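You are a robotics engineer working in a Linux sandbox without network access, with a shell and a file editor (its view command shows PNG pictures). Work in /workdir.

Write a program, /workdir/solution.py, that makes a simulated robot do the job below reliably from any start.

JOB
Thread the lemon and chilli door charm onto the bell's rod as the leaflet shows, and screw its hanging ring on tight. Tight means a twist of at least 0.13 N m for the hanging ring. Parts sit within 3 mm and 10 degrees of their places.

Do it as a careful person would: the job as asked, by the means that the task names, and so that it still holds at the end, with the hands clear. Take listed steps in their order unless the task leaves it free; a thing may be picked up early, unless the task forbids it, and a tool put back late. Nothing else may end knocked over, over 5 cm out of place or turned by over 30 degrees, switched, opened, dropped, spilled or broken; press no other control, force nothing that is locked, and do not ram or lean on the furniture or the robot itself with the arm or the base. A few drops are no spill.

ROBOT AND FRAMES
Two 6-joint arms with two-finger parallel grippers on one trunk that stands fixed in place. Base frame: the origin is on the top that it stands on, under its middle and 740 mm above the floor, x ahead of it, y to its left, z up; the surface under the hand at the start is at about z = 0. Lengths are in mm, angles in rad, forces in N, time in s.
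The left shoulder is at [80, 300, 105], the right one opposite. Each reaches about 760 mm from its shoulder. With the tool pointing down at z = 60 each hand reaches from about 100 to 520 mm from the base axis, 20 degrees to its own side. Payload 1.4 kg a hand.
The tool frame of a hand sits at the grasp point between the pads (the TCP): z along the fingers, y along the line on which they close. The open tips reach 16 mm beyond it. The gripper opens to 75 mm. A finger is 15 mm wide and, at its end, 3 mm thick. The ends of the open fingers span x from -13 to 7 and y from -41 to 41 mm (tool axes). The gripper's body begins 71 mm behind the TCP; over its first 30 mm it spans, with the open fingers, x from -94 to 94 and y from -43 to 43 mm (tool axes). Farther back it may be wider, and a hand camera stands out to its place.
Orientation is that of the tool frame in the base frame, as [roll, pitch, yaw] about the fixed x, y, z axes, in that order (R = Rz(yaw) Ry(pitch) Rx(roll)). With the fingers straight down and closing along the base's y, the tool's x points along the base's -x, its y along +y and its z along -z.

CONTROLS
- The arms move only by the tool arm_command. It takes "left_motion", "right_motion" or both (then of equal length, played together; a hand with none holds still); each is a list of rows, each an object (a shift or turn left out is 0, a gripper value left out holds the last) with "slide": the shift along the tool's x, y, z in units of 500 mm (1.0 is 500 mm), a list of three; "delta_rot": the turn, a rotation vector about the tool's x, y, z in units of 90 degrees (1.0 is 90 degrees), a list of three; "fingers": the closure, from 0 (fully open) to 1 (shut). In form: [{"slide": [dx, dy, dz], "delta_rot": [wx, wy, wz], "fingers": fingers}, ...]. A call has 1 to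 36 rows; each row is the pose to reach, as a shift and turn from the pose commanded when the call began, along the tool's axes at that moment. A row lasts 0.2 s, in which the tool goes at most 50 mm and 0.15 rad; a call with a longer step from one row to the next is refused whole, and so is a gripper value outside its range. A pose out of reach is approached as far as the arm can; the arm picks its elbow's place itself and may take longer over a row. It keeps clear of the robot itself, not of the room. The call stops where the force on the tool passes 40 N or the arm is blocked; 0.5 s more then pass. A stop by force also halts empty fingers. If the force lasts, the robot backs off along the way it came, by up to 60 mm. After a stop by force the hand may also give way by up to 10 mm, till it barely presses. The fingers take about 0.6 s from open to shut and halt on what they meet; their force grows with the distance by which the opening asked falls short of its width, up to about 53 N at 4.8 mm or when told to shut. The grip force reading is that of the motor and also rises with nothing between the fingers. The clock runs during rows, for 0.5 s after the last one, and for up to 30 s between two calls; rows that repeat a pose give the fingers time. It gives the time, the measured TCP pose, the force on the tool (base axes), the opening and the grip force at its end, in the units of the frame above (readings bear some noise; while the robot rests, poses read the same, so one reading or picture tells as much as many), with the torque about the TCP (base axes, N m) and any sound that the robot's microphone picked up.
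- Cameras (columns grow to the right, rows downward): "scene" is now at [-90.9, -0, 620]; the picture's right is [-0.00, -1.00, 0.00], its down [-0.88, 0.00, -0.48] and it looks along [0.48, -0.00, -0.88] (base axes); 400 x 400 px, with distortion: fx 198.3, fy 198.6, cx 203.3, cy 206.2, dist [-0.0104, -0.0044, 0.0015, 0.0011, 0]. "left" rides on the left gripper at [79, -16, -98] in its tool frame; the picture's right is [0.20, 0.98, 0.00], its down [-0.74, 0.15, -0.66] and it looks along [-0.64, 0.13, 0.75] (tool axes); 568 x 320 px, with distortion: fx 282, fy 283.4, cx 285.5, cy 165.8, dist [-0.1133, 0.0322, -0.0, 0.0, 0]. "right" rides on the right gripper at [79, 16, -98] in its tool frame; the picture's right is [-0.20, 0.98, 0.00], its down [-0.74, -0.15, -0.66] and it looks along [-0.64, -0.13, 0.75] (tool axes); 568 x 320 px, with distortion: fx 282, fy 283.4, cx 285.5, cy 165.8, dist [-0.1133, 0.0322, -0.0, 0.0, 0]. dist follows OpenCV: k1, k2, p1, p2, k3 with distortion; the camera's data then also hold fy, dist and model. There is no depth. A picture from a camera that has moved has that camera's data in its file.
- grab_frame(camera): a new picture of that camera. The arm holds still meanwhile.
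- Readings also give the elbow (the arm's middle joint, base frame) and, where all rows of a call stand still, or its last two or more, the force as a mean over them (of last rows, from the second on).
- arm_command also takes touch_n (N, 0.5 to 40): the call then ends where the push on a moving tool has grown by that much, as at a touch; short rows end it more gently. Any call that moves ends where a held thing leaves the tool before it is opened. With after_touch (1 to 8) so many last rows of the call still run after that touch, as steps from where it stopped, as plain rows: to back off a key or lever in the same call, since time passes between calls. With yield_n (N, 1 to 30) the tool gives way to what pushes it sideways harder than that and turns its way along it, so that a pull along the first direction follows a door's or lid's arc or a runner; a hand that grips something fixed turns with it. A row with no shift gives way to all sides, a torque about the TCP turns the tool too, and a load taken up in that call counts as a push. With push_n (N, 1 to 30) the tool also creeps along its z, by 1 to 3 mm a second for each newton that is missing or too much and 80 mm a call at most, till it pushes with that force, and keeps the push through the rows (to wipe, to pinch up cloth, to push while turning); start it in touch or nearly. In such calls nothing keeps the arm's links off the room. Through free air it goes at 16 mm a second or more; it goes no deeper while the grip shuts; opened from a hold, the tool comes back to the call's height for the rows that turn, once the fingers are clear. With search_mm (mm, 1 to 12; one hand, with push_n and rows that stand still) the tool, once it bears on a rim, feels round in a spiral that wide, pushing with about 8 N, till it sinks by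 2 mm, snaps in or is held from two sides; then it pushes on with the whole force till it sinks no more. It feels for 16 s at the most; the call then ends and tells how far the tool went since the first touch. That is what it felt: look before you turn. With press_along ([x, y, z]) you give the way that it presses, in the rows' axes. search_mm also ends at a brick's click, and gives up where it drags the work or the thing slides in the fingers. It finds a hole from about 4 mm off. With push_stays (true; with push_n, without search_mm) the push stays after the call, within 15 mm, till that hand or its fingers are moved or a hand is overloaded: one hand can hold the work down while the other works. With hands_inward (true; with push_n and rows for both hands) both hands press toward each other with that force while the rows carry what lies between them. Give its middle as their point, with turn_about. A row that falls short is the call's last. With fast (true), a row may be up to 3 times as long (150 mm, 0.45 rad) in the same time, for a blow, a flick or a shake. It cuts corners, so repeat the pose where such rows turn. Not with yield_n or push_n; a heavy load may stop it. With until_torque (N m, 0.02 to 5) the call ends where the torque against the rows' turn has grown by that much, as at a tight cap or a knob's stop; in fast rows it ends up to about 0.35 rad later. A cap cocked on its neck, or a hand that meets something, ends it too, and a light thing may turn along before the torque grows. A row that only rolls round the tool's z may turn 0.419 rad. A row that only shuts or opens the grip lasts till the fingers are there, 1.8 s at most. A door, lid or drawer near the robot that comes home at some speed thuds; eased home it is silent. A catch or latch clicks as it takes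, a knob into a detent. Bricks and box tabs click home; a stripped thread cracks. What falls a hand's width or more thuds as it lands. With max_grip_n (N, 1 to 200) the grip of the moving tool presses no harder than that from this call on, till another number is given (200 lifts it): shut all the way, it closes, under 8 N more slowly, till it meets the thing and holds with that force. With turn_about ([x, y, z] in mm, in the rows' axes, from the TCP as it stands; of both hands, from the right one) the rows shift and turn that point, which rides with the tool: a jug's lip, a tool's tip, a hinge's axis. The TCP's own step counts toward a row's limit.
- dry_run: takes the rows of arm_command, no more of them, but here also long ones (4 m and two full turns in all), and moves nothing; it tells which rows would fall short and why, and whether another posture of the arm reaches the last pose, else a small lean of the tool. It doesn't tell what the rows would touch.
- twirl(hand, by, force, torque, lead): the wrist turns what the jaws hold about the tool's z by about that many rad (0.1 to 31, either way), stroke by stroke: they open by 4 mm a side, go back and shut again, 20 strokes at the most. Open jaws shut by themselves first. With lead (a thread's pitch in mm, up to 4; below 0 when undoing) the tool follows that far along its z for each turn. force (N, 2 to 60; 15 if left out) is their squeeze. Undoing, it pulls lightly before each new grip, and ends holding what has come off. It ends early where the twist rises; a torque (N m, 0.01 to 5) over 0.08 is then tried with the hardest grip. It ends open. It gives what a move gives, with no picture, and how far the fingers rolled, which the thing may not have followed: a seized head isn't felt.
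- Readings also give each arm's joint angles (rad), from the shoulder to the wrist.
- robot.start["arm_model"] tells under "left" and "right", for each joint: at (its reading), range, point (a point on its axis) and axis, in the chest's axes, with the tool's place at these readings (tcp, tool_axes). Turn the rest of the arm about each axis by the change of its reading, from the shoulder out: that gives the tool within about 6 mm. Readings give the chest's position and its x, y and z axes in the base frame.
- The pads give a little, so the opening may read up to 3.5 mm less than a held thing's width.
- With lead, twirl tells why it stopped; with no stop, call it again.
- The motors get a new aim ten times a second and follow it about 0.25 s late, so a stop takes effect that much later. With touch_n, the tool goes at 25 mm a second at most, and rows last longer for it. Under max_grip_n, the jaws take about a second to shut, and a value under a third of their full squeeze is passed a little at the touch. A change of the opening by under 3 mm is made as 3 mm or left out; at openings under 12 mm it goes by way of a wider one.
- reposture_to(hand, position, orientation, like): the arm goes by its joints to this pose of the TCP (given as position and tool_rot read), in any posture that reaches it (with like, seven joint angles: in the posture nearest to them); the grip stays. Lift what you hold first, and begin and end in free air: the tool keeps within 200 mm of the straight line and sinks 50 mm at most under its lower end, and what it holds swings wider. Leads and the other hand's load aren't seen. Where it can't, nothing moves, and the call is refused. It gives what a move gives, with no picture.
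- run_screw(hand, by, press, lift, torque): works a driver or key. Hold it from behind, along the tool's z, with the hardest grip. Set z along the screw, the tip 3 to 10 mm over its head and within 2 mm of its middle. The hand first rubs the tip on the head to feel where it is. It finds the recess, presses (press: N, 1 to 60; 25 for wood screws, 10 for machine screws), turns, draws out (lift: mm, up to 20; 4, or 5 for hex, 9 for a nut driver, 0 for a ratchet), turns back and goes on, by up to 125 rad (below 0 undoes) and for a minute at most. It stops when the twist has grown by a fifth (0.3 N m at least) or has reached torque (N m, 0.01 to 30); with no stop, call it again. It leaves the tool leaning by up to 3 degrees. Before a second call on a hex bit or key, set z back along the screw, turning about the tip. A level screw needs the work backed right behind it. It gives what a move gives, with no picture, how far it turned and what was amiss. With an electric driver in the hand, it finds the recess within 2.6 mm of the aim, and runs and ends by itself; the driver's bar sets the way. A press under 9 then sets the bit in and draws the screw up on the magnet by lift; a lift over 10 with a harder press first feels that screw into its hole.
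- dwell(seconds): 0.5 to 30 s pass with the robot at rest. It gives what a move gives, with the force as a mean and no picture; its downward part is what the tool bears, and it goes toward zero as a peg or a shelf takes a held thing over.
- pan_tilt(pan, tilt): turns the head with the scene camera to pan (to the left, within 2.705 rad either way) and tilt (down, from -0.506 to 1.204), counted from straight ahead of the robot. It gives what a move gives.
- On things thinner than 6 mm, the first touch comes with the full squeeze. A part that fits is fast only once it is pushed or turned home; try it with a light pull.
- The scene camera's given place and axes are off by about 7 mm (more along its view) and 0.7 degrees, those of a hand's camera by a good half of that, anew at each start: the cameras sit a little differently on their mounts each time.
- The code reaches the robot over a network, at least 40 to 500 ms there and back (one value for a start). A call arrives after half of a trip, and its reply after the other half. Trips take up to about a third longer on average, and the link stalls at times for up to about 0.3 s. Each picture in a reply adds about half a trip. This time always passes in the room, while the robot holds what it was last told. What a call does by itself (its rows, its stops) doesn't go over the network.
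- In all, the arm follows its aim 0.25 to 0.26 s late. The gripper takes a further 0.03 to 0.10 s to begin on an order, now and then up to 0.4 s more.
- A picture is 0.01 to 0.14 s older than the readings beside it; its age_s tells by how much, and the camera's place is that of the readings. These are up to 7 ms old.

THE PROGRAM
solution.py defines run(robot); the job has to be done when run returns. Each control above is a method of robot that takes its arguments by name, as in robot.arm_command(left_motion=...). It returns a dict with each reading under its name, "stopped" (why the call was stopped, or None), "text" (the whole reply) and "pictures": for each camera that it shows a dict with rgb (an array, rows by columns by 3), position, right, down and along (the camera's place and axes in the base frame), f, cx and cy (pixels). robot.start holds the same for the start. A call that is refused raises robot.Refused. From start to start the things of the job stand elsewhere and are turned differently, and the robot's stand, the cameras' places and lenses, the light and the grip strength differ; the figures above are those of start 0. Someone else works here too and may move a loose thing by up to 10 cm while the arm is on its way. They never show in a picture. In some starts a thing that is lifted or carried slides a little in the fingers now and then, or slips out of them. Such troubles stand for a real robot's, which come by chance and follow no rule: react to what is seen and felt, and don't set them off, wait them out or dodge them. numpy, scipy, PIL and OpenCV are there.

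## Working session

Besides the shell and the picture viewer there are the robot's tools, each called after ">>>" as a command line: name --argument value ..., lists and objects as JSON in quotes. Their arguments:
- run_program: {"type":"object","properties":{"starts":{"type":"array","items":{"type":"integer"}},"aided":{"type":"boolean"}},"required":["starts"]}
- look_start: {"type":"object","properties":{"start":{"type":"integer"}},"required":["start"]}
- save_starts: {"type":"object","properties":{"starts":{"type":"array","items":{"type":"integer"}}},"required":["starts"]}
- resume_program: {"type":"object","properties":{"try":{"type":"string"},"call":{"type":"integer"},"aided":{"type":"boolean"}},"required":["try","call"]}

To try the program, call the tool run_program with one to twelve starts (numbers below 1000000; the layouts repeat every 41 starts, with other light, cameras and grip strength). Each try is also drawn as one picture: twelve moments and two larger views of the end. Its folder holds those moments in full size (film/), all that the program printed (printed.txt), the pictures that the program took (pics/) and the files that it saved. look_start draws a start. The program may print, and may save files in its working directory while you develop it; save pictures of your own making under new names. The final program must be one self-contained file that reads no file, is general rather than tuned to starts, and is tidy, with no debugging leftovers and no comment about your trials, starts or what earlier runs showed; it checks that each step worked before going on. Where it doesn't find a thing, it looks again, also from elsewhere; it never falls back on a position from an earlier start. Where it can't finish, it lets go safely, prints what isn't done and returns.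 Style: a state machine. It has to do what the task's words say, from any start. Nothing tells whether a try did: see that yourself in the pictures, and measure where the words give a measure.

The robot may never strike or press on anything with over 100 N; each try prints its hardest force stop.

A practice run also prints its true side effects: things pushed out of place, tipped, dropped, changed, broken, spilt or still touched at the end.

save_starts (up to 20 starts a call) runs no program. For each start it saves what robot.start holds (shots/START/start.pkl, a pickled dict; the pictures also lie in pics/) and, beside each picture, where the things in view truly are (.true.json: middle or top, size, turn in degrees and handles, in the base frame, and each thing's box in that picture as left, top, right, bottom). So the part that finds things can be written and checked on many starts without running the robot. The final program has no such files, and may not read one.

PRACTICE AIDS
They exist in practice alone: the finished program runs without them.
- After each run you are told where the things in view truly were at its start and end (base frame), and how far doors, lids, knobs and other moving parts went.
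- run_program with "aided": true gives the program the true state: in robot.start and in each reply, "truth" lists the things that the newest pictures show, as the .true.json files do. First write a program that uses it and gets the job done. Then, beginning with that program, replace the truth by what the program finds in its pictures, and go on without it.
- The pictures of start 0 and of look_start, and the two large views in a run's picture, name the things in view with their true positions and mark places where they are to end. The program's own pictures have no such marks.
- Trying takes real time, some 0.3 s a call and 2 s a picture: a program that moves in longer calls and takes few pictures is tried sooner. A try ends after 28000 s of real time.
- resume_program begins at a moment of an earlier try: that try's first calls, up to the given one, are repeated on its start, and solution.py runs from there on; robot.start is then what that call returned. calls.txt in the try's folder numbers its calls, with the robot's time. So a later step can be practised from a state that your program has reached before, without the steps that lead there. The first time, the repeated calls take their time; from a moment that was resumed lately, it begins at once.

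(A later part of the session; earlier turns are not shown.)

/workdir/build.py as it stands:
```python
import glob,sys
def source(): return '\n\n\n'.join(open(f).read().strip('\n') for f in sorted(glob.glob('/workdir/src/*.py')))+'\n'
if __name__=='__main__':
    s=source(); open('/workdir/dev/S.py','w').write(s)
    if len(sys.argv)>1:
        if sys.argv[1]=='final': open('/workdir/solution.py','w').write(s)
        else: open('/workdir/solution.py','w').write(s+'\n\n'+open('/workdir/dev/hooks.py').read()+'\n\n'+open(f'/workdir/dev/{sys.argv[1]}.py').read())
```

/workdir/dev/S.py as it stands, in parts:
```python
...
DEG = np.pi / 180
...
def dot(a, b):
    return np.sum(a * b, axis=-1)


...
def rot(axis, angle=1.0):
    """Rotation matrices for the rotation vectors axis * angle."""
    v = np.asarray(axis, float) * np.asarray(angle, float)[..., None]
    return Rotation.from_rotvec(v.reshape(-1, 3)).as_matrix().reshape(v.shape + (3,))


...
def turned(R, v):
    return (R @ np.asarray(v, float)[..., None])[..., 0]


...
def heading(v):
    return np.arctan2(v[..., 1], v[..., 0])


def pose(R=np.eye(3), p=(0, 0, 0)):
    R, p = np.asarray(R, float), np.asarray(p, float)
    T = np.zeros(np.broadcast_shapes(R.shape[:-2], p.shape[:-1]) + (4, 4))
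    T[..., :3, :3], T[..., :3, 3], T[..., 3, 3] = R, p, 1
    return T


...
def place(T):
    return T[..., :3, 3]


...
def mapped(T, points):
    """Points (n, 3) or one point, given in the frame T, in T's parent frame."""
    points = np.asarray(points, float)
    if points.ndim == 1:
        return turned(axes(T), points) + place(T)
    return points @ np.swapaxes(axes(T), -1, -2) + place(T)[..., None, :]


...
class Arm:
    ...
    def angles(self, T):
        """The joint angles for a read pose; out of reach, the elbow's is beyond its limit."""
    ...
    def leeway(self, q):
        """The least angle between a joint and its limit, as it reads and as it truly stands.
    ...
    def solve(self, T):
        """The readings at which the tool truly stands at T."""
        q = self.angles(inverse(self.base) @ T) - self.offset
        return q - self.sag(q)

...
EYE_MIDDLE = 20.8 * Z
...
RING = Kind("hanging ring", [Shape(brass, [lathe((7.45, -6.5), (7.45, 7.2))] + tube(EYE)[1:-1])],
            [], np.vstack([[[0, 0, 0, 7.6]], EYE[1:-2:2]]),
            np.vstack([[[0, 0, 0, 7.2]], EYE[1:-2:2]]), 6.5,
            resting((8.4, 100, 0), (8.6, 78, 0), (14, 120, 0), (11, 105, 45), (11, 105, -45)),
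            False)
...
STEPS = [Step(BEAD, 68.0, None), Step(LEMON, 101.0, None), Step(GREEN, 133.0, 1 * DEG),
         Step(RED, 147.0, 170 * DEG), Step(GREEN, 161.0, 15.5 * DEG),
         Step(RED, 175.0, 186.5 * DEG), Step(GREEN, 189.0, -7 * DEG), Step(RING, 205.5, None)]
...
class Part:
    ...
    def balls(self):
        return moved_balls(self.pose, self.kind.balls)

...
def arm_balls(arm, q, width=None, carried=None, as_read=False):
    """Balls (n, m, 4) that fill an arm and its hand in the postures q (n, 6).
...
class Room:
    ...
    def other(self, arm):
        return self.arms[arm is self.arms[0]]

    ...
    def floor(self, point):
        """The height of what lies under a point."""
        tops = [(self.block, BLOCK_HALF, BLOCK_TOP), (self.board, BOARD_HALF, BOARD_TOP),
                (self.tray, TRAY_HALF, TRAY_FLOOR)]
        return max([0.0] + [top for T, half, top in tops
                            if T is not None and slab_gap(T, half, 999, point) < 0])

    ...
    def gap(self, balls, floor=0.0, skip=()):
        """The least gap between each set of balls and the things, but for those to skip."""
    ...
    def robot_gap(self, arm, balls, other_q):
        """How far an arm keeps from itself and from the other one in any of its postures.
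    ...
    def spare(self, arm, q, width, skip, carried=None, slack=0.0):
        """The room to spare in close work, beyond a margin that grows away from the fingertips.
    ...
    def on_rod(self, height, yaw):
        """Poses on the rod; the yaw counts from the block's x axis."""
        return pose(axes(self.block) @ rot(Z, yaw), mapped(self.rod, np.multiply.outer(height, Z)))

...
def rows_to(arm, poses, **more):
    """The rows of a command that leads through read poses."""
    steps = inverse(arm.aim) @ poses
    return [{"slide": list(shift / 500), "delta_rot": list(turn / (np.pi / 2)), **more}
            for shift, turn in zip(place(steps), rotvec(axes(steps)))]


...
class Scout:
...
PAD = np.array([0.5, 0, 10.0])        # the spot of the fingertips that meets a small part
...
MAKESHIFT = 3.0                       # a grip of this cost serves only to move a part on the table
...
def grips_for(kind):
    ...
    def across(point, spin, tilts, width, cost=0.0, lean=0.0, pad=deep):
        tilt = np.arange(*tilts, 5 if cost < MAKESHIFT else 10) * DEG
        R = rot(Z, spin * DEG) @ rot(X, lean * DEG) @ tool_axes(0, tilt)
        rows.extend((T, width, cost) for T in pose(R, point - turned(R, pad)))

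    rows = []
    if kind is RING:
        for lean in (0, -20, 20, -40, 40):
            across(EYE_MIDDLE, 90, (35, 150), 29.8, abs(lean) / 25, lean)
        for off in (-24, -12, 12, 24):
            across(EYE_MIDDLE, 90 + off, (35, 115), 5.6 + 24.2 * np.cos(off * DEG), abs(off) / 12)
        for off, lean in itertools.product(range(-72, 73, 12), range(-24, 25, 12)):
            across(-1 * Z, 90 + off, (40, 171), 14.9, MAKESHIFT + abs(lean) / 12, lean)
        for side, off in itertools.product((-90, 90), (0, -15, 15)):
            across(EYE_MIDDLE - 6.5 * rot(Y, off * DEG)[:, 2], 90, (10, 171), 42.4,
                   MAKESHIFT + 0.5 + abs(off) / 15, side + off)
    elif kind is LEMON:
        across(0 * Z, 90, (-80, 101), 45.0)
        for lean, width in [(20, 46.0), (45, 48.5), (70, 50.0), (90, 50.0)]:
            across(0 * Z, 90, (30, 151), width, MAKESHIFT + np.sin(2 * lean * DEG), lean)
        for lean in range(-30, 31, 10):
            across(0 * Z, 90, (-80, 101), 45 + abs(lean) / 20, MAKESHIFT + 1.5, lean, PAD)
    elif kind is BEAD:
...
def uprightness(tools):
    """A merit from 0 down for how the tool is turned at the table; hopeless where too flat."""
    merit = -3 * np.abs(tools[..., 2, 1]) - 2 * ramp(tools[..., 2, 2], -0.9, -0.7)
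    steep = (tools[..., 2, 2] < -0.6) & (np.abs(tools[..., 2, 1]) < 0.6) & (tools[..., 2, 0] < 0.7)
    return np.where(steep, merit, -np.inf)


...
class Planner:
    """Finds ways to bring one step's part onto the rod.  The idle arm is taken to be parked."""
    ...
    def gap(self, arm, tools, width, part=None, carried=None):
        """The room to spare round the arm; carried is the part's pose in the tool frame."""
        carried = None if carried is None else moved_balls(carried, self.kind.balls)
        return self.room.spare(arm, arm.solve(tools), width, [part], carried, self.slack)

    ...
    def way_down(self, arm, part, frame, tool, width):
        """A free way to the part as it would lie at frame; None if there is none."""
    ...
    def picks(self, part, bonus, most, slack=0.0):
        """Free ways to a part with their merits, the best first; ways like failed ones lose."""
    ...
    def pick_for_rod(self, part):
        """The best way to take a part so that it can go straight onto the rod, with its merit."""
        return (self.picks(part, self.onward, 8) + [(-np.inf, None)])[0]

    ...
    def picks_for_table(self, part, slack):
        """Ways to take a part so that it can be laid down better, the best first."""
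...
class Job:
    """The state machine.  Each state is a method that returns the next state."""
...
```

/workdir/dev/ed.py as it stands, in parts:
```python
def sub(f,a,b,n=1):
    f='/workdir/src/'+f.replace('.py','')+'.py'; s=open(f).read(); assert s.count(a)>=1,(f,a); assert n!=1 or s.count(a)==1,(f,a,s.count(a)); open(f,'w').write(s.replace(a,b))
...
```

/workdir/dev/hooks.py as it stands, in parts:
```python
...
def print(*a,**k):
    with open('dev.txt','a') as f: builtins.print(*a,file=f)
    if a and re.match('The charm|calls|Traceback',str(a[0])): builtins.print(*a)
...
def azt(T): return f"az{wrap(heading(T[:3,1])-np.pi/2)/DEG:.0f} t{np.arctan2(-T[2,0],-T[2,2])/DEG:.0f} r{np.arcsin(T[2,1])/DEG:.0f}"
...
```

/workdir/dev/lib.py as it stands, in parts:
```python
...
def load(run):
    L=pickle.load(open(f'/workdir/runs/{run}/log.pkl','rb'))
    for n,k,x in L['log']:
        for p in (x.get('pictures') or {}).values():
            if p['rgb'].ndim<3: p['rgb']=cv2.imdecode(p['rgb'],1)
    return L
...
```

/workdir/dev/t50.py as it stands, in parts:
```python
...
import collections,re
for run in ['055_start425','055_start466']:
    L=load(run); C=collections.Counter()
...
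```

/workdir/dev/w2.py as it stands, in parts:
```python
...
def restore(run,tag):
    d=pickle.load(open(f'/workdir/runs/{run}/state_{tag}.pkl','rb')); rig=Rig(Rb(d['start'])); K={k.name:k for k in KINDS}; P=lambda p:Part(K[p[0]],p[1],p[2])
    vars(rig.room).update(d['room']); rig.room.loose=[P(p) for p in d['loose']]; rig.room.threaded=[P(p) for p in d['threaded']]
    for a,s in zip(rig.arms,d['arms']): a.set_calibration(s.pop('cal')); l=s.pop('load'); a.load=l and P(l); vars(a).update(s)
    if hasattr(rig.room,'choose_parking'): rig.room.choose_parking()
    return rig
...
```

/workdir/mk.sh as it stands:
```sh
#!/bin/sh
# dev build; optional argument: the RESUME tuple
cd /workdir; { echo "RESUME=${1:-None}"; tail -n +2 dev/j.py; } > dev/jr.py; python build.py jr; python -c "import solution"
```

```bash
cd /workdir/dev && cat > t51.py <<'E'
from w2 import *
rig=restore('055_start425',535); room=rig.room; part=[p for p in room.loose if p.kind is RING][-1]
print(part.pose, 'eye',mapped(part.pose,EYE_MIDDLE)); print([a.point[:2] for a in room.arms]); print(room.board)
Rs=Rotation.random(40000,random_state=0).as_matrix(); Rs=Rs[Rs[:,2,2]<-0.15]
for nm,pt in (('foot',mapped(part.pose,-1*Z)),('eye',mapped(part.pose,EYE_MIDDLE))):
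  T=pose(Rs,pt+[0,0,3]-turned(Rs,PAD))
  for arm in room.arms:
    q=arm.solve(T); ok=arm.leeway(q)>.035; Tq=T[ok]; q=q[ok]
    s=room.spare(arm,q,20,[part]); rg=room.robot_gap(arm,arm_balls(arm,q,20,as_read=True),room.other(arm).parked)
    s2=room.spare(arm,q,20,[part],slack=5)
    print(nm,arm.name,ok.sum(),(s>0).sum(),((s2>0)&(rg>0)).sum())
    o=np.argsort(-np.where(s2>0,rg,-99))[:12]
    for k in o: print('   ',azt(Tq[k]),'z',Tq[k,:3,2],'y',Tq[k,:3,1],'rg %.0f s %.1f'%(rg[k],s[k]),'y.axis %.2f'%dot(Tq[k,:3,1],part.pose[:3,2]),'lee %.2f'%arm.leeway(q[k]))
E
python t51.py
```

```text
[[ -0.49  -0.68  -0.55 154.08]
 [ -0.66  -0.13   0.74 297.12]
 [ -0.57   0.72  -0.39  19.32]
 [  0.     0.     0.     1.  ]] eye [142.56 312.46  11.26]
[array([[ 60. , 300. ,  64.1],
       [ 80. , 299.8, 105. ]]), array([[  60. , -300. ,   64.1],
       [  80. , -299.8,  105. ]])]
[[  0.21   0.98   0.   236.45]
 [ -0.98   0.21  -0.   283.92]
 [ -0.    -0.     1.     0.  ]
 [  0.     0.     0.     1.  ]]
foot left 10240 188 1034
    az-27 t-18 r-45 z [-0.58 -0.45 -0.68] y [ 0.33  0.63 -0.7 ] rg 35 s -1.5 y.axis 0.56 lee 0.18
    az-56 t9 r-61 z [-0.63 -0.61 -0.48] y [ 0.41  0.27 -0.87] rg 35 s -1.8 y.axis 0.31 lee 0.05
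    az-43 t-6 r-60 z [-0.67 -0.56 -0.5 ] y [ 0.34  0.37 -0.87] rg 35 s -3.3 y.axis 0.42 lee 0.06
    az-60 t13 r-61 z [-0.63 -0.61 -0.48] y [ 0.43  0.24 -0.87] rg 35 s -2.0 y.axis 0.28 lee 0.04
    az-60 t10 r-60 z [-0.65 -0.58 -0.49] y [ 0.43  0.25 -0.87] rg 35 s -1.9 y.axis 0.28 lee 0.04
    az-44 t-8 r-56 z [-0.66 -0.5  -0.56] y [ 0.39  0.4  -0.83] rg 35 s -1.6 y.axis 0.40 lee 0.09
    az-45 t-1 r-53 z [-0.58 -0.55 -0.6 ] y [ 0.42  0.43 -0.8 ] rg 34 s -1.2 y.axis 0.39 lee 0.12
    az-46 t-6 r-54 z [-0.66 -0.47 -0.59] y [ 0.43  0.41 -0.81] rg 34 s -1.5 y.axis 0.38 lee 0.11
    az-53 t0 r-55 z [-0.65 -0.5  -0.57] y [ 0.45  0.34 -0.82] rg 34 s -1.2 y.axis 0.32 lee 0.09
    az-64 t11 r-59 z [-0.67 -0.54 -0.51] y [ 0.47  0.23 -0.85] rg 34 s -1.9 y.axis 0.24 lee 0.05
    az20 t-31 r18 z [-0.57  0.08 -0.82] y [-0.33  0.89  0.31] rg 34 s -4.9 y.axis 0.72 lee 0.28
    az-49 t-7 r-52 z [-0.67 -0.43 -0.61] y [ 0.46  0.4  -0.79] rg 34 s -1.4 y.axis 0.35 lee 0.11
foot right 2973 0 8
    az56 t53 r54 z [ 0.04  0.93 -0.36] y [-0.49  0.33  0.81] rg 2 s -7.4 y.axis 0.20 lee 0.94
    az52 t50 r56 z [ 0.05  0.93 -0.36] y [-0.44  0.35  0.83] rg 2 s -6.9 y.axis 0.18 lee 0.94
    az40 t49 r65 z [ 0.2   0.94 -0.28] y [-0.27  0.33  0.9 ] rg 2 s -7.3 y.axis 0.04 lee 0.72
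    az86 t40 r31 z [-0.35  0.67 -0.66] y [-0.86  0.06  0.51] rg 2 s -7.4 y.axis 0.32 lee 0.50
    az6 t14 r66 z [ 0.16  0.91 -0.39] y [-0.04  0.4   0.92] rg 2 s -7.5 y.axis -0.04 lee 0.57
    az11 t17 r61 z [ 0.13  0.88 -0.46] y [-0.09  0.47  0.88] rg 1 s -8.1 y.axis 0.06 lee 0.64
    az26 t1 r35 z [-0.23  0.53 -0.82] y [-0.36  0.73  0.58] rg 1 s -8.4 y.axis 0.52 lee 0.08
    az29 t5 r38 z [-0.22  0.58 -0.79] y [-0.38  0.69  0.61] rg 0 s -8.8 y.axis 0.48 lee 0.36
    az61 t60 r49 z [ 0.09  0.94 -0.33] y [-0.57  0.32  0.75] rg -1 s -9.6 y.axis 0.26 lee 0.87
    az56 t23 r40 z [-0.28  0.65 -0.71] y [-0.64  0.43  0.64] rg -1 s -9.7 y.axis 0.42 lee 0.50
    az35 t11 r40 z [-0.21  0.63 -0.75] y [-0.43  0.63  0.65] rg -1 s -9.8 y.axis 0.45 lee 0.56
    az31 t6 r36 z [-0.22  0.55 -0.81] y [-0.42  0.69  0.59] rg -2 s -10.8 y.axis 0.52 lee 0.22
eye left 10618 0 0
    az76 t-23 r-6 z [-0.   -0.41 -0.91] y [-0.97  0.24 -0.1 ] rg -3 s -11.7 y.axis 0.75 lee 0.44
    az32 t-28 r1 z [-0.4  -0.24 -0.89] y [-0.53  0.85  0.01] rg -4 s -13.3 y.axis 0.91 lee 0.39
    az71 t-31 r-9 z [-0.05 -0.53 -0.84] y [-0.93  0.33 -0.16] rg -5 s -13.6 y.axis 0.82 lee 0.42
    az64 t-20 r-5 z [-0.08 -0.34 -0.94] y [-0.9   0.44 -0.08] rg -6 s -14.6 y.axis 0.85 lee 0.44
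    az71 t-32 r-10 z [-0.03 -0.55 -0.84] y [-0.93  0.31 -0.17] rg -6 s -14.8 y.axis 0.81 lee 0.42
    az21 t-2 r21 z [-0.15  0.32 -0.94] y [-0.33  0.87  0.35] rg -7 s -15.9 y.axis 0.69 lee 0.43
    az74 t-29 r-10 z [ 0.01 -0.5  -0.87] y [-0.95  0.27 -0.17] rg -7 s -16.2 y.axis 0.79 lee 0.43
    az57 t-11 r-4 z [-0.05 -0.19 -0.98] y [-0.84  0.54 -0.06] rg -10 s -19.0 y.axis 0.89 lee 0.45
    az72 t-22 r-9 z [ 0.03 -0.4  -0.92] y [-0.94  0.31 -0.16] rg -10 s -19.0 y.axis 0.81 lee 0.44
    az26 t-17 r9 z [-0.32  0.   -0.95] y [-0.44  0.89  0.15] rg -10 s -19.5 y.axis 0.84 lee 0.42
    az61 t-17 r-7 z [-0.05 -0.31 -0.95] y [-0.87  0.48 -0.11] rg -11 s -20.5 y.axis 0.88 lee 0.45
    az-7 t-1 r32 z [ 0.04  0.53 -0.85] y [0.1  0.84 0.53] rg -12 s -21.0 y.axis 0.36 lee 0.42
eye right 2736 0 0
    az-183 t-22 r-60 z [ 0.41  0.78 -0.47] y [-0.03 -0.5  -0.86] rg -82 s -90.8 y.axis -0.02 lee 0.55
    az44 t71 r-62 z [ 0.88  0.45 -0.15] y [-0.32  0.33 -0.89] rg -72 s -80.9 y.axis 0.77 lee 0.11
    az-223 t28 r-38 z [ 0.02  0.72 -0.7 ] y [-0.53 -0.58 -0.61] rg -72 s -80.8 y.axis 0.10 lee 0.92
    az-250 t75 r22 z [-0.42  0.88 -0.24] y [-0.87 -0.31  0.38] rg 2 s -53.7 y.axis 0.11 lee 0.58
    az39 t23 r47 z [-0.12  0.77 -0.63] y [-0.43  0.53  0.73] rg -15 s -24.5 y.axis 0.34 lee 0.90
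    az63 t35 r60 z [-0.37  0.83 -0.42] y [-0.45  0.23  0.86] rg 6 s -37.5 y.axis 0.09 lee 0.64
    az-239 t57 r-10 z [-0.35  0.77 -0.54] y [-0.84 -0.51 -0.17] rg -49 s -58.1 y.axis 0.16 lee 0.78
    az-247 t49 r-19 z [-0.1   0.78 -0.62] y [-0.88 -0.36 -0.32] rg -72 s -81.5 y.axis 0.34 lee 0.96
    az12 t74 r23 z [ 0.92  0.31 -0.26] y [-0.19  0.9   0.4 ] rg -78 s -87.1 y.axis 0.61 lee 0.09
    az-16 t-9 r47 z [ 0.05  0.73 -0.68] y [0.19 0.66 0.73] rg -39 s -47.7 y.axis 0.10 lee 0.40
    az36 t70 r-17 z [ 0.82  0.47 -0.33] y [-0.56  0.78 -0.29] rg -80 s -89.3 y.axis 0.99 lee 0.29
    az74 t65 r-51 z [ 0.55  0.79 -0.27] y [-0.61  0.17 -0.77] rg -77 s -86.3 y.axis 0.76 lee 0.67
```

```bash
cd /workdir/dev && cat > t52.py <<'E'
from w2 import *
rig=restore('055_start425',535); room=rig.room; part=[p for p in room.loose if p.kind is RING][-1]
P=Planner(room,STEPS[7])
Rs=Rotation.random(120000,random_state=0).as_matrix(); Rs=Rs[Rs[:,2,2]<-0.45]
pt=mapped(part.pose,-1*Z); arm=room.arms[0]
T=pose(Rs,pt-turned(Rs,PAD))
q=arm.solve(T); ok=arm.leeway(q)>.035; T=T[ok]; q=q[ok]
rg=room.robot_gap(arm,arm_balls(arm,q,34,as_read=True),room.other(arm).parked); ok=rg>9; T=T[ok]; q=q[ok]; rg=rg[ok]
lean=np.arcsin(np.abs(dot(T[:,:3,1],part.pose[:3,2])))
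print(len(T))
n=0
for k in np.argsort(lean):
    w=14.9*np.cos(lean[k])+13.7*np.sin(lean[k])
    r=P.way_down(arm,part,part.pose,T[k],w)
    if r and (r.cost<3):
        print(azt(T[k]),'z',T[k,:3,2],'x',T[k,:3,0],'lean %.0f rg %.0f cost %.1f up %.1f op %.0f'%(lean[k]/DEG,rg[k],r.cost,uprightness(T[k]),r.opening-r.width)); n+=1
        if n>45: break
E
python t52.py
```

```text
4753
az-53 t-12 r-21 z [-0.41 -0.04 -0.91] x [-0.53  0.82  0.2 ] lean 8 rg 9 cost 1.8 up -1.1 op 10
az-52 t-12 r-22 z [-0.42 -0.06 -0.91] x [-0.54  0.82  0.19] lean 9 rg 10 cost 1.8 up -1.1 op 10
az-51 t-8 r-25 z [-0.42 -0.16 -0.89] x [-0.57  0.81  0.13] lean 11 rg 10 cost 2.2 up -1.4 op 6
az-50 t-10 r-24 z [-0.41 -0.12 -0.9 ] x [-0.58  0.8   0.16] lean 12 rg 10 cost 2.2 up -1.2 op 6
az-49 t-14 r-23 z [-0.45 -0.07 -0.89] x [-0.56  0.8   0.22] lean 12 rg 13 cost 2.2 up -1.3 op 6
az-45 t-10 r-21 z [-0.37 -0.12 -0.92] x [-0.66  0.74  0.16] lean 15 rg 10 cost 1.8 up -1.1 op 10
az-42 t-8 r-23 z [-0.36 -0.19 -0.91] x [-0.7   0.71  0.13] lean 18 rg 10 cost 1.8 up -1.2 op 10
az-40 t-23 r-18 z [-0.48  0.04 -0.87] x [-0.62  0.69  0.38] lean 18 rg 13 cost 1.8 up -1.2 op 10
az14 t-8 r21 z [-0.22  0.31 -0.93] x [-0.95 -0.29  0.13] lean 41 rg 10 cost 1.8 up -1.1 op 10
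az18 t-14 r22 z [-0.34  0.27 -0.9 ] x [-0.9  -0.39  0.22] lean 42 rg 17 cost 2.2 up -1.1 op 6
az18 t-19 r21 z [-0.41  0.22 -0.88] x [-0.86 -0.41  0.3 ] lean 43 rg 23 cost 2.2 up -1.2 op 6
az16 t-14 r20 z [-0.33  0.25 -0.91] x [-0.91 -0.35  0.23] lean 43 rg 16 cost 1.8 up -1.0 op 10
az11 t-21 r17 z [-0.4  0.2 -0.9] x [-0.9  -0.28  0.34] lean 43 rg 14 cost 2.2 up -0.9 op 6
az14 t-23 r19 z [-0.44  0.19 -0.88] x [-0.87 -0.34  0.36] lean 43 rg 21 cost 2.2 up -1.2 op 6
az24 t-9 r22 z [-0.3   0.27 -0.91] x [-0.88 -0.46  0.15] lean 43 rg 12 cost 2.2 up -1.1 op 6
az47 t-12 r23 z [-0.42  0.1  -0.9 ] x [-0.6  -0.77  0.2 ] lean 44 rg 10 cost 2.2 up -1.1 op 6
az57 t-22 r19 z [-0.46 -0.14 -0.88] x [-0.41 -0.84  0.35] lean 44 rg 13 cost 2.2 up -1.2 op 6
az39 t-11 r23 z [-0.4   0.17 -0.9 ] x [-0.71 -0.68  0.18] lean 44 rg 12 cost 2.2 up -1.2 op 6
az37 t-12 r23 z [-0.39  0.18 -0.9 ] x [-0.73 -0.65  0.18] lean 44 rg 12 cost 2.2 up -1.2 op 6
az39 t-13 r23 z [-0.41  0.15 -0.9 ] x [-0.7  -0.69  0.21] lean 44 rg 13 cost 2.2 up -1.2 op 6
az31 t-11 r22 z [-0.36  0.22 -0.91] x [-0.81 -0.56  0.18] lean 45 rg 13 cost 2.2 up -1.1 op 6
az21 t-17 r20 z [-0.39  0.2  -0.9 ] x [-0.86 -0.43  0.28] lean 45 rg 21 cost 2.2 up -1.0 op 6
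az45 t-12 r22 z [-0.4   0.11 -0.91] x [-0.64 -0.74  0.19] lean 45 rg 10 cost 2.2 up -1.1 op 6
az30 t-12 r22 z [-0.37  0.2  -0.91] x [-0.8  -0.56  0.2 ] lean 45 rg 14 cost 2.2 up -1.1 op 6
az48 t-15 r21 z [-0.43  0.02 -0.9 ] x [-0.57 -0.78  0.25] lean 45 rg 11 cost 2.2 up -1.1 op 6
az26 t-10 r21 z [-0.31  0.23 -0.92] x [-0.85 -0.49  0.17] lean 45 rg 12 cost 1.8 up -1.1 op 10
az22 t-11 r19 z [-0.3   0.23 -0.93] x [-0.89 -0.43  0.18] lean 46 rg 13 cost 1.8 up -1.0 op 10
az41 t-13 r21 z [-0.39  0.12 -0.91] x [-0.69 -0.7   0.2 ] lean 46 rg 11 cost 2.2 up -1.1 op 6
az26 t-10 r20 z [-0.31  0.22 -0.93] x [-0.86 -0.49  0.17] lean 46 rg 12 cost 1.8 up -1.0 op 10
az19 t-14 r17 z [-0.33  0.19 -0.93] x [-0.89 -0.39  0.24] lean 47 rg 15 cost 1.8 up -0.9 op 10
az46 t-15 r19 z [-0.41  0.03 -0.91] x [-0.61 -0.75  0.25] lean 47 rg 11 cost 1.8 up -1.0 op 10
az43 t-19 r18 z [-0.43 -0.01 -0.9 ] x [-0.63 -0.71  0.31] lean 49 rg 15 cost 1.8 up -0.9 op 10
az49 t-25 r14 z [-0.44 -0.18 -0.88] x [-0.52 -0.75  0.42] lean 52 rg 17 cost 1.0 up -0.9 op 16
az54 t-28 r12 z [-0.43 -0.28 -0.86] x [-0.45 -0.76  0.47] lean 52 rg 17 cost 1.0 up -1.0 op 16
az53 t-26 r10 z [-0.39 -0.26 -0.88] x [-0.47 -0.77  0.43] lean 53 rg 15 cost 1.0 up -0.7 op 16
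```

```bash
cd /workdir/dev && cat > t53.py <<'E'
from w2 import *
import re
for run,lo,hi,tag in [('055_start425',346,386,386),('055_start466',415,445,445)]:
    rig=restore(run,tag); L=load(run); room=rig.room
    seen=set()
    for n,k,x in L['log'][lo:hi]:
        if n=='dry_run':
            nm=list(k)[0]; arm=rig.arms[nm[0]=='r']; rows=k[nm]
            T=np.array([arm.aim@pose(rot(np.array(r['delta_rot'])*np.pi/2),np.array(r['slide'])*500) for r in rows]); q=arm.angles(T); w=75*(1-rows[0]['fingers'])
            s=azt(T[-2])
            if s in seen: continue
            seen.add(s)
            rg=room.robot_gap(arm,arm_balls(arm,q[-4:],w,as_read=True),room.other(arm).parked)
            t=x['text'].split('short:')[-1]
            print(arm.name,s,'w%.0f'%w,rg.round(),q[-2],re.sub('the arm would meet|no clear posture reaches the last pose from here; it does with the tool|about the base axes','',t)[:130])
E
python t53.py
```

```text
left az90 t-27 r16 w31 [20. -3. -0. -2.] [-0.71 -0.03  2.48  1.2   1.38  0.88]  row 8, 9, 10 (row 8:  the robot's body; short by 17.0 mm and 0.0 rad;  turned by [-0.192, 0.175, -0.035] rad )
left az89 t31 r19 w25 [18. -4. -4. -6.] [ 0.41 -0.18  2.48  1.36  1.95  1.97]  row 8, 9, 10 (row 8:  the robot's body; short by 39.0 mm and 0.401 rad;  turned by [0.052, 0.227, 0.122] rad )
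left az-243 t13 r20 w21 [ 14.  -7.  -8. -10.] [-0.15 -0.27  2.49  1.32  1.68  1.87]  row 8, 9, 10 (row 8:  the robot's body; short by 42.0 mm and 0.401 rad;  turned by [-0.192, 0.471, 0.105] rad )
left az89 t-8 r16 w31 [16. -8. -7. -9.] [-0.4  -0.25  2.51  1.2   1.56  1.17]  row 8, 9, 10 (row 8:  the robot's body; short by 29.0 mm and 0.0 rad;  turned by [-0.175, 0.192, 0.035] rad )
left az89 t2 r17 w31 [ 15.  -9.  -8. -10.] [-0.2  -0.31  2.51  1.22  1.66  1.35]  row 8, 9, 10 (row 8:  the robot's body; short by 32.0 mm and 0.0 rad;  turned by [-0.175, 0.192, 0.052] rad )
left az88 t11 r17 w31 [15. -8. -7. -9.] [ 0.01 -0.32  2.5   1.26  1.77  1.55]  row 8, 9, 10 (row 8:  the robot's body; short by 32.0 mm and 0.175 rad;  turned by [0.017, 0.262, 0.052] rad )
left az89 t-17 r16 w31 [17. -6. -4. -6.] [-0.57 -0.16  2.5   1.19  1.46  1.01]  row 8, 9, 10 (row 8:  the robot's body; short by 22.0 mm and 0.0 rad;  turned by [-0.192, 0.175, 0.0] rad )
left az89 t21 r18 w31 [ 26.  -8.  -8. -10.] [ 0.22 -0.28  2.49  1.3   1.87  1.76]  row 8, 9, 10 (row 8:  the robot's body; short by 24.0 mm and 0.105 rad;  turned by [0.035, 0.244, 0.087] rad )
left az-243 t3 r19 w20 [ 17. -10.  -9. -11.] [-0.36 -0.33  2.53  1.27  1.59  1.67]  row 8, 9, 10 (row 8:  the robot's body; short by 41.0 mm and 0.209 rad;  turned by [-0.227, 0.471, 0.035] rad )
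left az-254 t20 r15 w20 [ 25.  -9. -10. -12.] [ 0.1  -0.32  2.51  1.32  1.8   1.94]  row 8, 9, 10 (row 8:  the robot's body; short by 35.0 mm and 0.175 rad;  turned by [-0.087, 0.489, 0.175] rad )
right az-256 t43 r17 w20 [ 21.  -8. -10. -10.] [ 1.28  1.1   0.64  0.81  1.01 -0.24]  row 8, 9, 10 (row 8:  the other arm; short by 42.0 mm and 0.0 rad;  turned by [0.244, 0.052, -0.07] rad )
left az-255 t10 r14 w21 [ 10. -11. -11. -12.] [-0.12 -0.4   2.54  1.27  1.7   1.71]  row 7, 8, 9, 10 (row 7:  the robot's body; short by 4.0 mm and 0.192 rad;  turned by [-0.122, 0.506, 0.087] rad )
left az-255 t0 r13 w21 [ 11. -12. -11. -13.] [-0.36 -0.42  2.57  1.23  1.59  1.48]  row 7, 8, 9, 10 (row 7:  the robot's body; short by 5.0 mm and 0.192 rad;  turned by [-0.454, 0.262, 0.087] rad )
left az-253 t-28 r12 w21 [ 14. -12. -13. -14.] [-0.94 -0.14  2.57  1.18  1.3   0.91]  row 8, 9, 10 (row 8:  the robot's body; short by 48.0 mm and 0.0 rad;  turned by [-0.175, 0.419, -0.244] rad )
right az87 t44 r21 w25 [ 13. -12. -12. -11.] [1.29 0.9  1.07 0.43 1.15 0.09]  row 9, 10 (row 9:  the other arm; short by 16.0 mm and 0.0 rad;  turned by [0.227, 0.122, 0.052] rad )
left az-259 t-14 r20 w25 [27. -5. -3. -5.] [-0.58 -0.19  2.51  1.22  1.48  1.2 ]  row 8, 9, 10 (row 8:  the robot's body; short by 22.0 mm and 0.0 rad;  turned by [-0.227, 0.14, 0.017] rad )
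left az-260 t5 r21 w25 [24. -3. -3. -5.] [-0.19 -0.26  2.49  1.27  1.67  1.56]  row 8, 9, 10 (row 8:  the robot's body; short by 23.0 mm and 0.209 rad;  turned by [-0.192, 0.157, 0.087] rad )
left az-269 t-36 r12 w31 [-2. -4.  1. -1.] [-0.85  0.07  2.49  1.18  1.3   0.73]  row 5, 6, 7, 8, 9, 10 (row 5:  the robot's body; short by 3.0 mm and 0.052 rad;  turned by [-0.209, 0.14, -0.07] rad )
left az-258 t-33 r19 w21 [26. -5. -5. -7.] [-0.89  0.04  2.5   1.2   1.32  0.91]  row 8, 9, 10 (row 8:  the robot's body; short by 21.0 mm and 0.0 rad;  turned by [-0.087, 0.209, -0.14] rad )
right az-261 t48 r24 w25 [23. -4. -3. -3.] [ 1.25  0.95  1.    0.47  0.94 -0.04]  row 7, 8, 9, 10 (row 7:  the other arm; short by 9.0 mm and 0.017 rad;  turned by [0.122, -0.105, -0.209] rad )
left az-259 t-4 r20 w31 [24. -6. -5. -7.] [-0.39 -0.25  2.5   1.25  1.57  1.38]  row 8, 9, 10 (row 8:  the robot's body; short by 22.0 mm and 0.105 rad;  turned by [-0.209, 0.157, 0.052] rad )
left az-259 t-23 r19 w31 [24. -7. -5. -7.] [-0.74 -0.09  2.51  1.21  1.39  1.05]  row 8, 9, 10 (row 8:  the robot's body; short by 21.0 mm and 0.0 rad;  turned by [-0.087, 0.227, -0.105] rad )
left az-269 t-26 r12 w31 [15. -8. -5. -7.] [-0.74 -0.09  2.51  1.18  1.37  0.85]  row 8, 9, 10 (row 8:  the robot's body; short by 29.0 mm and 0.0 rad;  turned by [-0.209, 0.157, -0.035] rad )
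left az-270 t-16 r13 w25 [15. -9. -6. -8.] [-0.59 -0.23  2.53  1.18  1.45  1.  ]  row 8, 9, 10 (row 8:  the robot's body; short by 35.0 mm and 0.0 rad;  turned by [-0.017, 0.244, -0.07] rad )
left az-270 t-7 r13 w21 [15. -8. -7. -9.] [-0.41 -0.33  2.54  1.19  1.55  1.17]  row 8, 9, 10 (row 8:  the robot's body; short by 41.0 mm and 0.0 rad;  turned by [0.0, 0.262, -0.035] rad )
left az90 t3 r14 w21 [15. -8. -7. -9.] [-0.2  -0.39  2.54  1.22  1.66  1.37]  row 8, 9, 10 (row 8:  the robot's body; short by 48.0 mm and 0.0 rad;  turned by [0.0, 0.262, 0.017] rad )
left az90 t12 r14 w21 [ 14.  -8.  -8. -10.] [ 0.03 -0.39  2.53  1.26  1.78  1.59]  row 8, 9, 10 (row 8:  the robot's body; short by 49.0 mm and 0.244 rad;  turned by [-0.332, 0.367, 0.157] rad )
left az-270 t22 r15 w21 [ 28.  -8.  -8. -10.] [ 0.25 -0.33  2.52  1.3   1.88  1.82]  row 8, 9, 10 (row 8:  the robot's body; short by 30.0 mm and 0.14 rad;  turned by [-0.332, 0.349, 0.227] rad )
left az-263 t-39 r3 w31 [  9. -13.  -6.  -8.] [-1.04  0.04  2.55  1.15  1.21  0.57]  row 8, 9, 10 (row 8:  the robot's body; short by 54.0 mm and 0.0 rad;  turned by [-0.419, 0.227, -0.209] rad )
left az-242 t12 r17 w20 [  5. -13. -13. -15.] [-0.14 -0.35  2.52  1.31  1.68  1.9 ]  row 6, 7, 8, 9, 10 (row 6:  the robot's body; short by 5.0 mm and 0.105 rad;  turned by [-0.209, 0.471, 0.105] rad )
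```

```bash
cd /workdir/dev && cat > e60.py <<'E'
from ed import *
sub('80_plan','''        for off, lean in itertools.product(range(-72, 73, 12), range(-24, 25, 12)):
            across(-1 * Z, 90 + off, (40, 171), 14.9, MAKESHIFT + abs(lean) / 12, lean)
''','''        for off, lean in itertools.product(range(-72, 73, 12), range(-24, 25, 12)):
            for tilts in (40, 171), (-170, -39):
                across(-1 * Z, 90 + off, tilts, 14.9, MAKESHIFT + abs(lean) / 12, lean)
''')
E
cat ed.py; python e60.py; cd .. && python build.py && cd dev && cat > t54.py <<'E'
from w2 import *
import sys
for run,tag in [('055_start425',386),('055_start425',424),('055_start425',511),('055_start425',535),('055_start425',624),('055_start466',385),('055_start466',445),('055_start466',530),('055_start384',373),('048_start343',388)]:
    rig=restore(run,tag); room=rig.room; part=[p for p in room.loose if p.kind is RING][-1]; room.caution=0
    P=Planner(room,STEPS[7]); t=time.time()
    for slack in Job.SLACKS:
        o=P.picks_for_table(part,slack)
        if o: break
    print(run,tag,'slack',slack,len(o),'%.1fs'%(time.time()-t))
    for m,r in o[:3]:
        arm=r.arm; q=arm.solve(np.array(r.way)); rg=room.robot_gap(arm,arm_balls(arm,q,r.opening,as_read=True),room.other(arm).parked)
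        print('    %.1f'%m,arm.name,azt(r.way[-1]),'w%.0f+%.0f'%(r.width,r.opening-r.width),'cost',r.cost,rg.round(),'lean %.0f'%(np.arcsin(dot(r.way[-1][:3,1],part.pose[:3,2]))/DEG))
E
python t54.py
```

```text
def sub(f,a,b,n=1):
    f='/workdir/src/'+f.replace('.py','')+'.py'; s=open(f).read(); assert s.count(a)>=1,(f,a); assert n!=1 or s.count(a)==1,(f,a,s.count(a)); open(f,'w').write(s.replace(a,b))
def cut(f,a,b,new):
    """replace from marker a up to (not including) marker b (None = end)"""
    f='/workdir/src/'+f.replace('.py','')+'.py'; s=open(f).read(); assert s.count(a)==1,(f,a,s.count(a)); i=s.index(a); j=len(s) if b is None else s.index(b,i+1); open(f,'w').write(s[:i]+new+s[j:])
055_start425 386 slack 0 3 2.3s
    -39.3 left az-62 t-16 r-21 w15+6 cost 2.25 [25. 12. 13.] lean 0
    -40.6 left az-50 t-11 r-25 w15+6 cost 2.25 [32. 15. 16.] lean 12
    -43.7 left az-37 t-7 r-28 w15+5 cost 4.0 [27. 15. 16.] lean 24
055_start425 424 slack 0 1 2.4s
    -41.2 left az-37 t-14 r-24 w15+10 cost 1.75 [29. 19. 15.] lean 24
055_start425 511 slack 0 3 2.4s
    -38.9 left az-62 t-17 r-18 w15+6 cost 2.0 [25. 11. 13.] lean 0
    -39.9 left az-50 t-11 r-22 w15+10 cost 1.75 [25. 13. 14.] lean 12
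    -41.1 left az-37 t-6 r-26 w15+10 cost 1.75 [24. 13. 12.] lean 24
055_start425 535 slack 0 3 2.5s
    -38.8 left az-62 t-16 r-20 w15+10 cost 1.75 [24. 10. 12.] lean -0
    -40.0 left az-50 t-10 r-25 w15+10 cost 1.75 [26. 13. 14.] lean 12
    -41.9 left az-37 t-6 r-28 w15+6 cost 2.25 [36. 15. 16.] lean 24
055_start425 624 slack 0 4 2.3s
    -39.5 left az-45 t-21 r-15 w15+10 cost 1.75 [25. 15. 12.] lean 12
    -40.6 left az-49 t-2 r-26 w15+6 cost 2.25 [25. 10. 11.] lean 12
    -43.8 left az-36 t2 r-29 w15+5 cost 4.0 [36. 10. 11.] lean 24
055_start466 385 slack 0 2 2.3s
    -40.5 left az-50 t-11 r-24 w15+6 cost 2.25 [25. 12. 13.] lean 12
    -41.8 left az-37 t-6 r-27 w15+6 cost 2.25 [33. 13. 14.] lean 24
055_start466 445 slack 0 1 2.5s
    -41.1 left az-38 t-4 r-26 w15+10 cost 1.75 [22. 10. 11.] lean 24
055_start466 530 slack 0 1 2.5s
    -41.1 left az-38 t-4 r-26 w15+10 cost 1.75 [22. 11. 11.] lean 24
055_start384 373 slack 0 2 2.3s
    -39.9 left az-50 t-11 r-23 w15+10 cost 1.75 [24. 12. 13.] lean 12
    -41.7 left az-37 t-6 r-26 w15+6 cost 2.25 [25. 13. 12.] lean 24
048_start343 388 slack 0 2 2.5s
    -39.7 left az-50 t-9 r-23 w15+10 cost 1.5 [25. 11. 12.] lean 12
    -41.2 left az-38 t-4 r-27 w15+10 cost 1.75 [35. 12. 13.] lean 24
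```

```bash
cd /workdir && ./mk.sh "('055_start425',344,344)" && sed -n 343,346p runs/055_start425/calls.txt
```

```text
343 930.0 s arm_command
344 930.2 s grab_frame
345 937.4 s arm_command
346 941.4 s arm_command
```

>>> resume_program --try "055_start425" --call 344 --aided true

```text
start 425: the program ran to its end; ended at 1639 s after 368 calls; force stops 0; side effects: none; picture: runs/056_start425/film.png
truly, at the start (base frame, mm): coal bead middle [239.0, 316.0, 18.0], turned 88.0 degrees; resin lemon middle [414.0, 352.0, 22.0], turned -97.0 degrees; resin chilli middle [192.0, -108.0, 11.0], turned -84.0 degrees; resin chilli middle [321.0, -109.0, 11.0], turned -95.0 degrees; resin chilli middle [231.0, -111.0, 11.0], turned 86.0 degrees; resin chilli middle [278.0, -109.0, 11.0], turned -86.0 degrees; resin chilli middle [360.0, -111.0, 11.0], turned 94.0 degrees; hanging ring middle [149.0, 306.0, 14.0], turned -124.0 degrees; lemon board middle [236.0, 284.0, 12.0], turned -78.0 degrees; chilli tray middle [276.0, -110.0, 6.0], turned -90.0 degrees; bell rod middle [236.0, 90.0, 114.0], turned -90.0 degrees; threading block middle [236.0, 90.0, 14.0], turned -90.0 degrees; charm leaflet middle [536.0, -29.0, 133.0], turned -94.0 degrees
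truly, at the end (base frame, mm): coal bead middle [236.0, 90.0, 68.0], turned -15.0 degrees; resin lemon middle [236.0, 91.0, 101.0], turned -174.0 degrees; resin chilli middle [238.0, 88.0, 161.0], turned -77.0 degrees; resin chilli middle [234.0, 94.0, 175.0], turned 95.0 degrees; resin chilli middle [238.0, 87.0, 133.0], turned -92.0 degrees; resin chilli middle [235.0, 95.0, 147.0], turned 79.0 degrees; resin chilli middle [237.0, 87.0, 189.0], turned -102.0 degrees; hanging ring middle [236.0, 91.0, 217.0], turned -72.0 degrees; lemon board middle [236.0, 284.0, 12.0], turned -78.0 degrees; bell rod middle [236.0, 91.0, 114.0], turned -88.0 degrees; chilli tray middle [278.0, -110.0, 6.0], turned -90.0 degrees; threading block middle [236.0, 90.0, 14.0], turned -90.0 degrees
The charm is threaded and its ring is tight.
calls 368 t 1638.5 real 918 cpu 29
```

```bash
cd /workdir && grep -v '^   ring\|stroke\|stack' runs/056_start425/dev.txt | cut -c1-200 | head -40; cat src/75_parts.py | sed -n '/^class Scout/,$p'
```

```text
  941 #346 find FAILED 
FIND: the hanging ring could not be measured
  941 #346 recover [0s cpu 0] 
  958 #353 find [16s cpu 3] hangi [145. 308.  14.] err [-3.5  1.5 -0.2] tilt 113/114 yaw -2 0.77 left az-50 t-10 r-23 w15+10
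  985 #360 pick [27s cpu 0] 
  985 #361 check_grasp [0s cpu 0] w 13.2 hangi [164. 308.  72.] err [-2.2 -0.7 -1.9] tilt 113/115 yaw -5
 1003 #367 lay_down [18s cpu 0] 
 1014 #372 find [10s cpu 4] hangi [161. 432.   7.] err [-3.1  3.4  0.7] tilt 102/100 yaw 2 0.77 left az27 t2 r5 w15+16
 1033 #378 pick [20s cpu 0] 
 1033 #379 check_grasp [0s cpu 0] w 14.0 hangi [158. 429.  68.] err [-2.8  2.1  1.6] tilt 100/100 yaw -1
 1048 #384 lay_down [15s cpu 0] 
 1060 #388 find [12s cpu 2] hangi [167. 448.   6.] err [-4.2  2.1 -0.1] tilt 99/100 yaw 0 0.86 left az151 t1 r5 w30+16
 1076 #394 pick [16s cpu 0] 
 1076 #395 check_grasp [0s cpu 0] w 28.4 hangi [170. 448.  68.] err [-3.3 -0.1  2.3] tilt 99/100 yaw -180
   sight 0.74 0.72 [96. 66.] [19. 14.] miss [ 1.  -5.4 11.7] lean [-1.4  9. ] tip [241.4  87.1 208.2]
   sight 0.70 0.90 [89. 68.] [27. 14.] miss [-0.8  0.6  6.9] lean [-1.5 -2.6] tip [241.   86.5 208.4]
   sight 0.69 0.89 [94. 63.] [27. 14.] miss [0.6 0.1 9.7] lean [-0.6  0.3] tip [241.7  86.6 208.1]
   sight 0.69 0.89 [91. 63.] [26. 15.] miss [-0.1 -0.1  8. ] lean [ 0.1 -0. ] tip [241.6  86.4 208.1]
 1111 #412 line_up [35s cpu 1] az-60 t92 r1 depth 17
 1118 #416 thread [6s cpu 0] 
 1130 #419 check [13s cpu 0] hangi [241.  87. 221.] err [ 4.3 -1.7  0.1] tilt 0/0 yaw 0 0.88 z 206.5 yaw 118.9 rod [237.0, 89.0, 114.0] y-89.0 t0
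 1146 #425 straighten [16s cpu 1] 
 1530 #650 run_down [384s cpu 9] 
 1552 #662 tighten [22s cpu 0] 
 1629 #710 square_up [77s cpu 2] 
The charm is threaded and its ring is tight.
 1638 #712 clear [9s cpu 0] 
calls 368 t 1638.5 real 918 cpu 29
class Scout:
    """Keeps track of the loose parts with the hands' cameras."""

    def __init__(self, rig):
        self.rig, self.room = rig, rig.room

    def view_of(self, target, distances, tilts, merit, first=None):
        """A picture of a point; merit rates the lines of sight.  None if no hand can take one.

        Unless an arm to try first is given, that is the one on the point's side.
        """
        first = first or self.room.arms[int(target[1] < 20)]
        for arm in (first, self.room.other(first)):
            self.rig.park(self.room.other(arm))
            q = self.rig.viewpoints(arm, target, distances, tilts, (12, 20), 15, 1000)
            sight = unit(target - place(arm.tool(q) @ arm.lens))
            q = self.rig.first_free(arm, q, merit(sight) - 0.15 * norm(q - arm.q))
            if q is not None:
                self.rig.travel(arm, q)
                return self.rig.look(arm)
        return None

    def peer(self, target, distances, tilts, merit=lambda sight: -2 * sight[:, 2]):
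        """Look at a point on the table; returns the picture and the loose parts in it."""
        view = self.view_of(target, distances, tilts, merit)
        return view, self.take_stock(view) if view else []

    def rod_views(self, arm, height, distances, along):
        """Up to three pictures of a spot on the rod, from different sides across a direction."""
        target, sights = mapped(self.room.rod, height * Z), []

        def merit(sight):
            return novelty(sight, sights) - 4 * np.abs(sight[:, 2] + 0.5) - np.abs(sight @ along)

        for _ in range(3):
            view = self.view_of(target, distances, (10, 50), merit, arm)
            if view is not None:
                sights.append(unit(target - place(view.pose)))
                yield view

    def inspect_rod(self, step, arm):
        """Measure a step's part on the rod; None if it shows from no side."""
        heights = np.arange(step.seat, ROD_TOP + 4, 4)
        yaws = [0.0] if step.kind.round else np.arange(45) * 8 * DEG
        along = 0 * X if step.yaw is None else self.room.on_rod(0, step.yaw)[:3, 0]
        for view in self.rod_views(arm, step.seat, (175, 230), along):
            part = find_on_rod([view], self.room, step.kind, heights, yaws)
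            if part.score > 0.45:
                return part
        return None

    def inspect_chillies(self, arm):
        """Measure how the threaded chillies are turned; the upper ones hide the lower ones."""
        room = self.room
        stack = [(step, part) for step, part in zip(STEPS, room.threaded) if part.kind in CHILLIES]
        middle = np.mean([step.seat for step, _ in stack]) - 8
        views = list(self.rod_views(arm, middle, (205, 250), 0 * X))
        if not views:
            raise Setback("there is no place from which to see the chillies")
        for step, part in reversed(stack):
            seen = find_on_rod(views, room, part.kind, [step.seat], np.arange(45) * 8 * DEG)
            if seen.score < 0.35:
                raise Setback(f"a {part.kind.name} does not show on the rod")
            part.pose = room.on_rod(step.seat, room.yaw_of(seen.pose))
            for view in views:
                view.hide(part.kind.shapes, seen.pose)
        return stack

    def take_stock(self, view):
        """Bring the list of loose parts up to date with a picture; returns the parts seen."""
        room = self.room
        view.hidden = view.hidden | clutter(view, room)
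        found = spot_parts(view, room, self.rig.rng)

        def in_view(points):
            return well_seen(view, room, points) & view.shows(view.pixels(points), 1)

        def outdated(part):
            if any(new.kind is part.kind and norm(place(new.pose) - place(part.pose)) < 16
                   for new in found):
                return True
            return in_view(part.balls()[:, :3]).all() and not colour_shows(view, part)

        room.loose = [part for part in room.loose if not outdated(part)] + found
        room.seen |= in_view(TABLE_SPOTS[:, None] + hoop(8 * Z, Z, 35, 6)).all(axis=1)
        return found

    def search(self, kind, near):
        """Look over the table, outward from a point, till a part of that kind is known."""
        room = self.room
        left = room.gap(np.c_[TABLE_SPOTS + 40 * Z, 0 * TABLE_SPOTS[:, 0]][:, None]) > 5
        left &= room.on_table(TABLE_SPOTS, 35)
        while not any(part.kind is kind for part in room.loose):
            left &= ~room.seen
            if not left.any():
                room.seen[:] = False
                raise Setback(f"no {kind.name} is in sight", weight=7)
            spot = TABLE_SPOTS[left][np.argmin(norm(TABLE_SPOTS[left] - near))]
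            left &= norm(TABLE_SPOTS - spot) > 45
            self.peer(spot, (270, 340), (-10, 25))
        return [part for part in room.loose if part.kind is kind]

    def inspect(self, part):
        """Measure a part in close pictures from different sides; returns it as measured.

        A round part's axis is sure only from a picture that looks into its hole.
        """
        kind, views, guesses, sights, measured = part.kind, [], [], [], False

        def merit(sight):
            value = novelty(sight, sights) - sight[:, 2]
            if kind.round:
                value += 2 * ramp(np.abs(sight @ part.pose[:3, 2]), 0.4, 0.7)
            return value

        for _ in range(4):
            middle = part.balls()[:, :3].mean(axis=0)
            view, found = self.peer(middle, (190, 240), (-10, 32), merit)
            if view is None:
                break
            measured = False
            sights.append(unit(middle - place(view.pose)))
            same = [new for new in found
                    if new.kind is kind and norm(place(new.pose) - place(part.pose)) < 25]
            if not same and part not in self.room.loose:
                break
            part = same[0] if same else part
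            views.append(view)
            guesses.append(part.pose)
            if len(views) >= 2:
                rolled = part.pose @ pose(rot(X, -part.roll()) @ axes(kind.rests))
                joint = best_fit(kind, guesses + list(rolled) * (kind in CHILLIES), views[-3:])
                measured = joint.score > 0.7
            if measured:
                part.pose, part.score = levelled(joint), joint.score
                part.sunk = np.clip(self.room.depth_of(part), -2, 3.5)
                part.pose = shifted(part.pose, part.sunk * Z)
                if not kind.round or np.abs(sights[-3:] @ part.pose[:3, 2]).max() > 0.6:
                    break
        if not measured:
            self.room.forget(part)
            raise Setback(f"the {kind.name} could not be measured")
        return part
```

```bash
cd /workdir/dev && nproc && cat > t55.py <<'E'
import os; os.environ['OMP_NUM_THREADS']=os.environ['OPENBLAS_NUM_THREADS']='1'
from w2 import *
import multiprocessing as mp,re,sys
RUNS=['055_start425','055_start428','055_start426','055_start429']
def job(a):
    run,si,seed=a
    tag=sorted(int(re.findall(r'state_(\d+)',f)[0]) for f in glob.glob(f'/workdir/runs/{run}/state_*'))[0]
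    rig=restore(run,tag); room=rig.room; room.loose=[]; room.seen[:]=True
    room.threaded=[Part(s.kind,room.on_rod(s.seat,s.yaw or 0.)) for s in STEPS[:si]]
    P=Planner(room,STEPS[si]); kind=P.kind; rng=np.random.default_rng(seed); out=[]; t0=time.time()
    while time.time()-t0<110:
        p=rng.uniform([60,-480,0],[540,480,0]); p[2]=room.floor(p)
        ri=rng.integers(len(kind.rests)); T=pose(rot(Z,rng.uniform(0,6.3)),p)@kind.rests[ri]
        part=Part(kind,T); part.sunk=0
        if room.gap((part.balls()+[0,0,1.5,0])[None],-9)[0]<0: continue
        room.loose=[part]; res=None
        m,r=P.pick_for_rod(part)
        if r and r.cost<3: res=-1
        else:
            for slack in (0,.7,1.3):
                if P.picks(part,dict.fromkeys(room.arms,0.),1,slack): res=slack; break
        room.loose=[]; out.append((run,si,ri,T,9 if res is None else res))
    return out
if __name__=='__main__':
    with mp.Pool(min(os.cpu_count(),4)) as pool: R=sum(pool.map(job,[(r,si,i*10+si) for i,r in enumerate(RUNS) for si in (0,1,3,7)],1),[])
    pickle.dump(R,open('mc.pkl','wb'))
    import collections
    for si in (0,1,3,7):
        print(STEPS[si].kind.name,sorted(collections.Counter(r[4] for r in R if r[1]==si).items()))
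        for r in R:
            if r[1]==si and r[4]==9: print('    ',r[0],r[2],place(r[3]).round(),'yaw %.0f'%(heading(r[3][:3,0])/DEG))
E
timeout 560 python t55.py
```

```text
2
```

```bash
cd /workdir/dev && python t55.py > t55.txt 2>&1; cat t55.txt
```

```text
Still running in the background as job /tmp/bash_jobs.1000/b6bd9d6beb60 (pid 7227).
```

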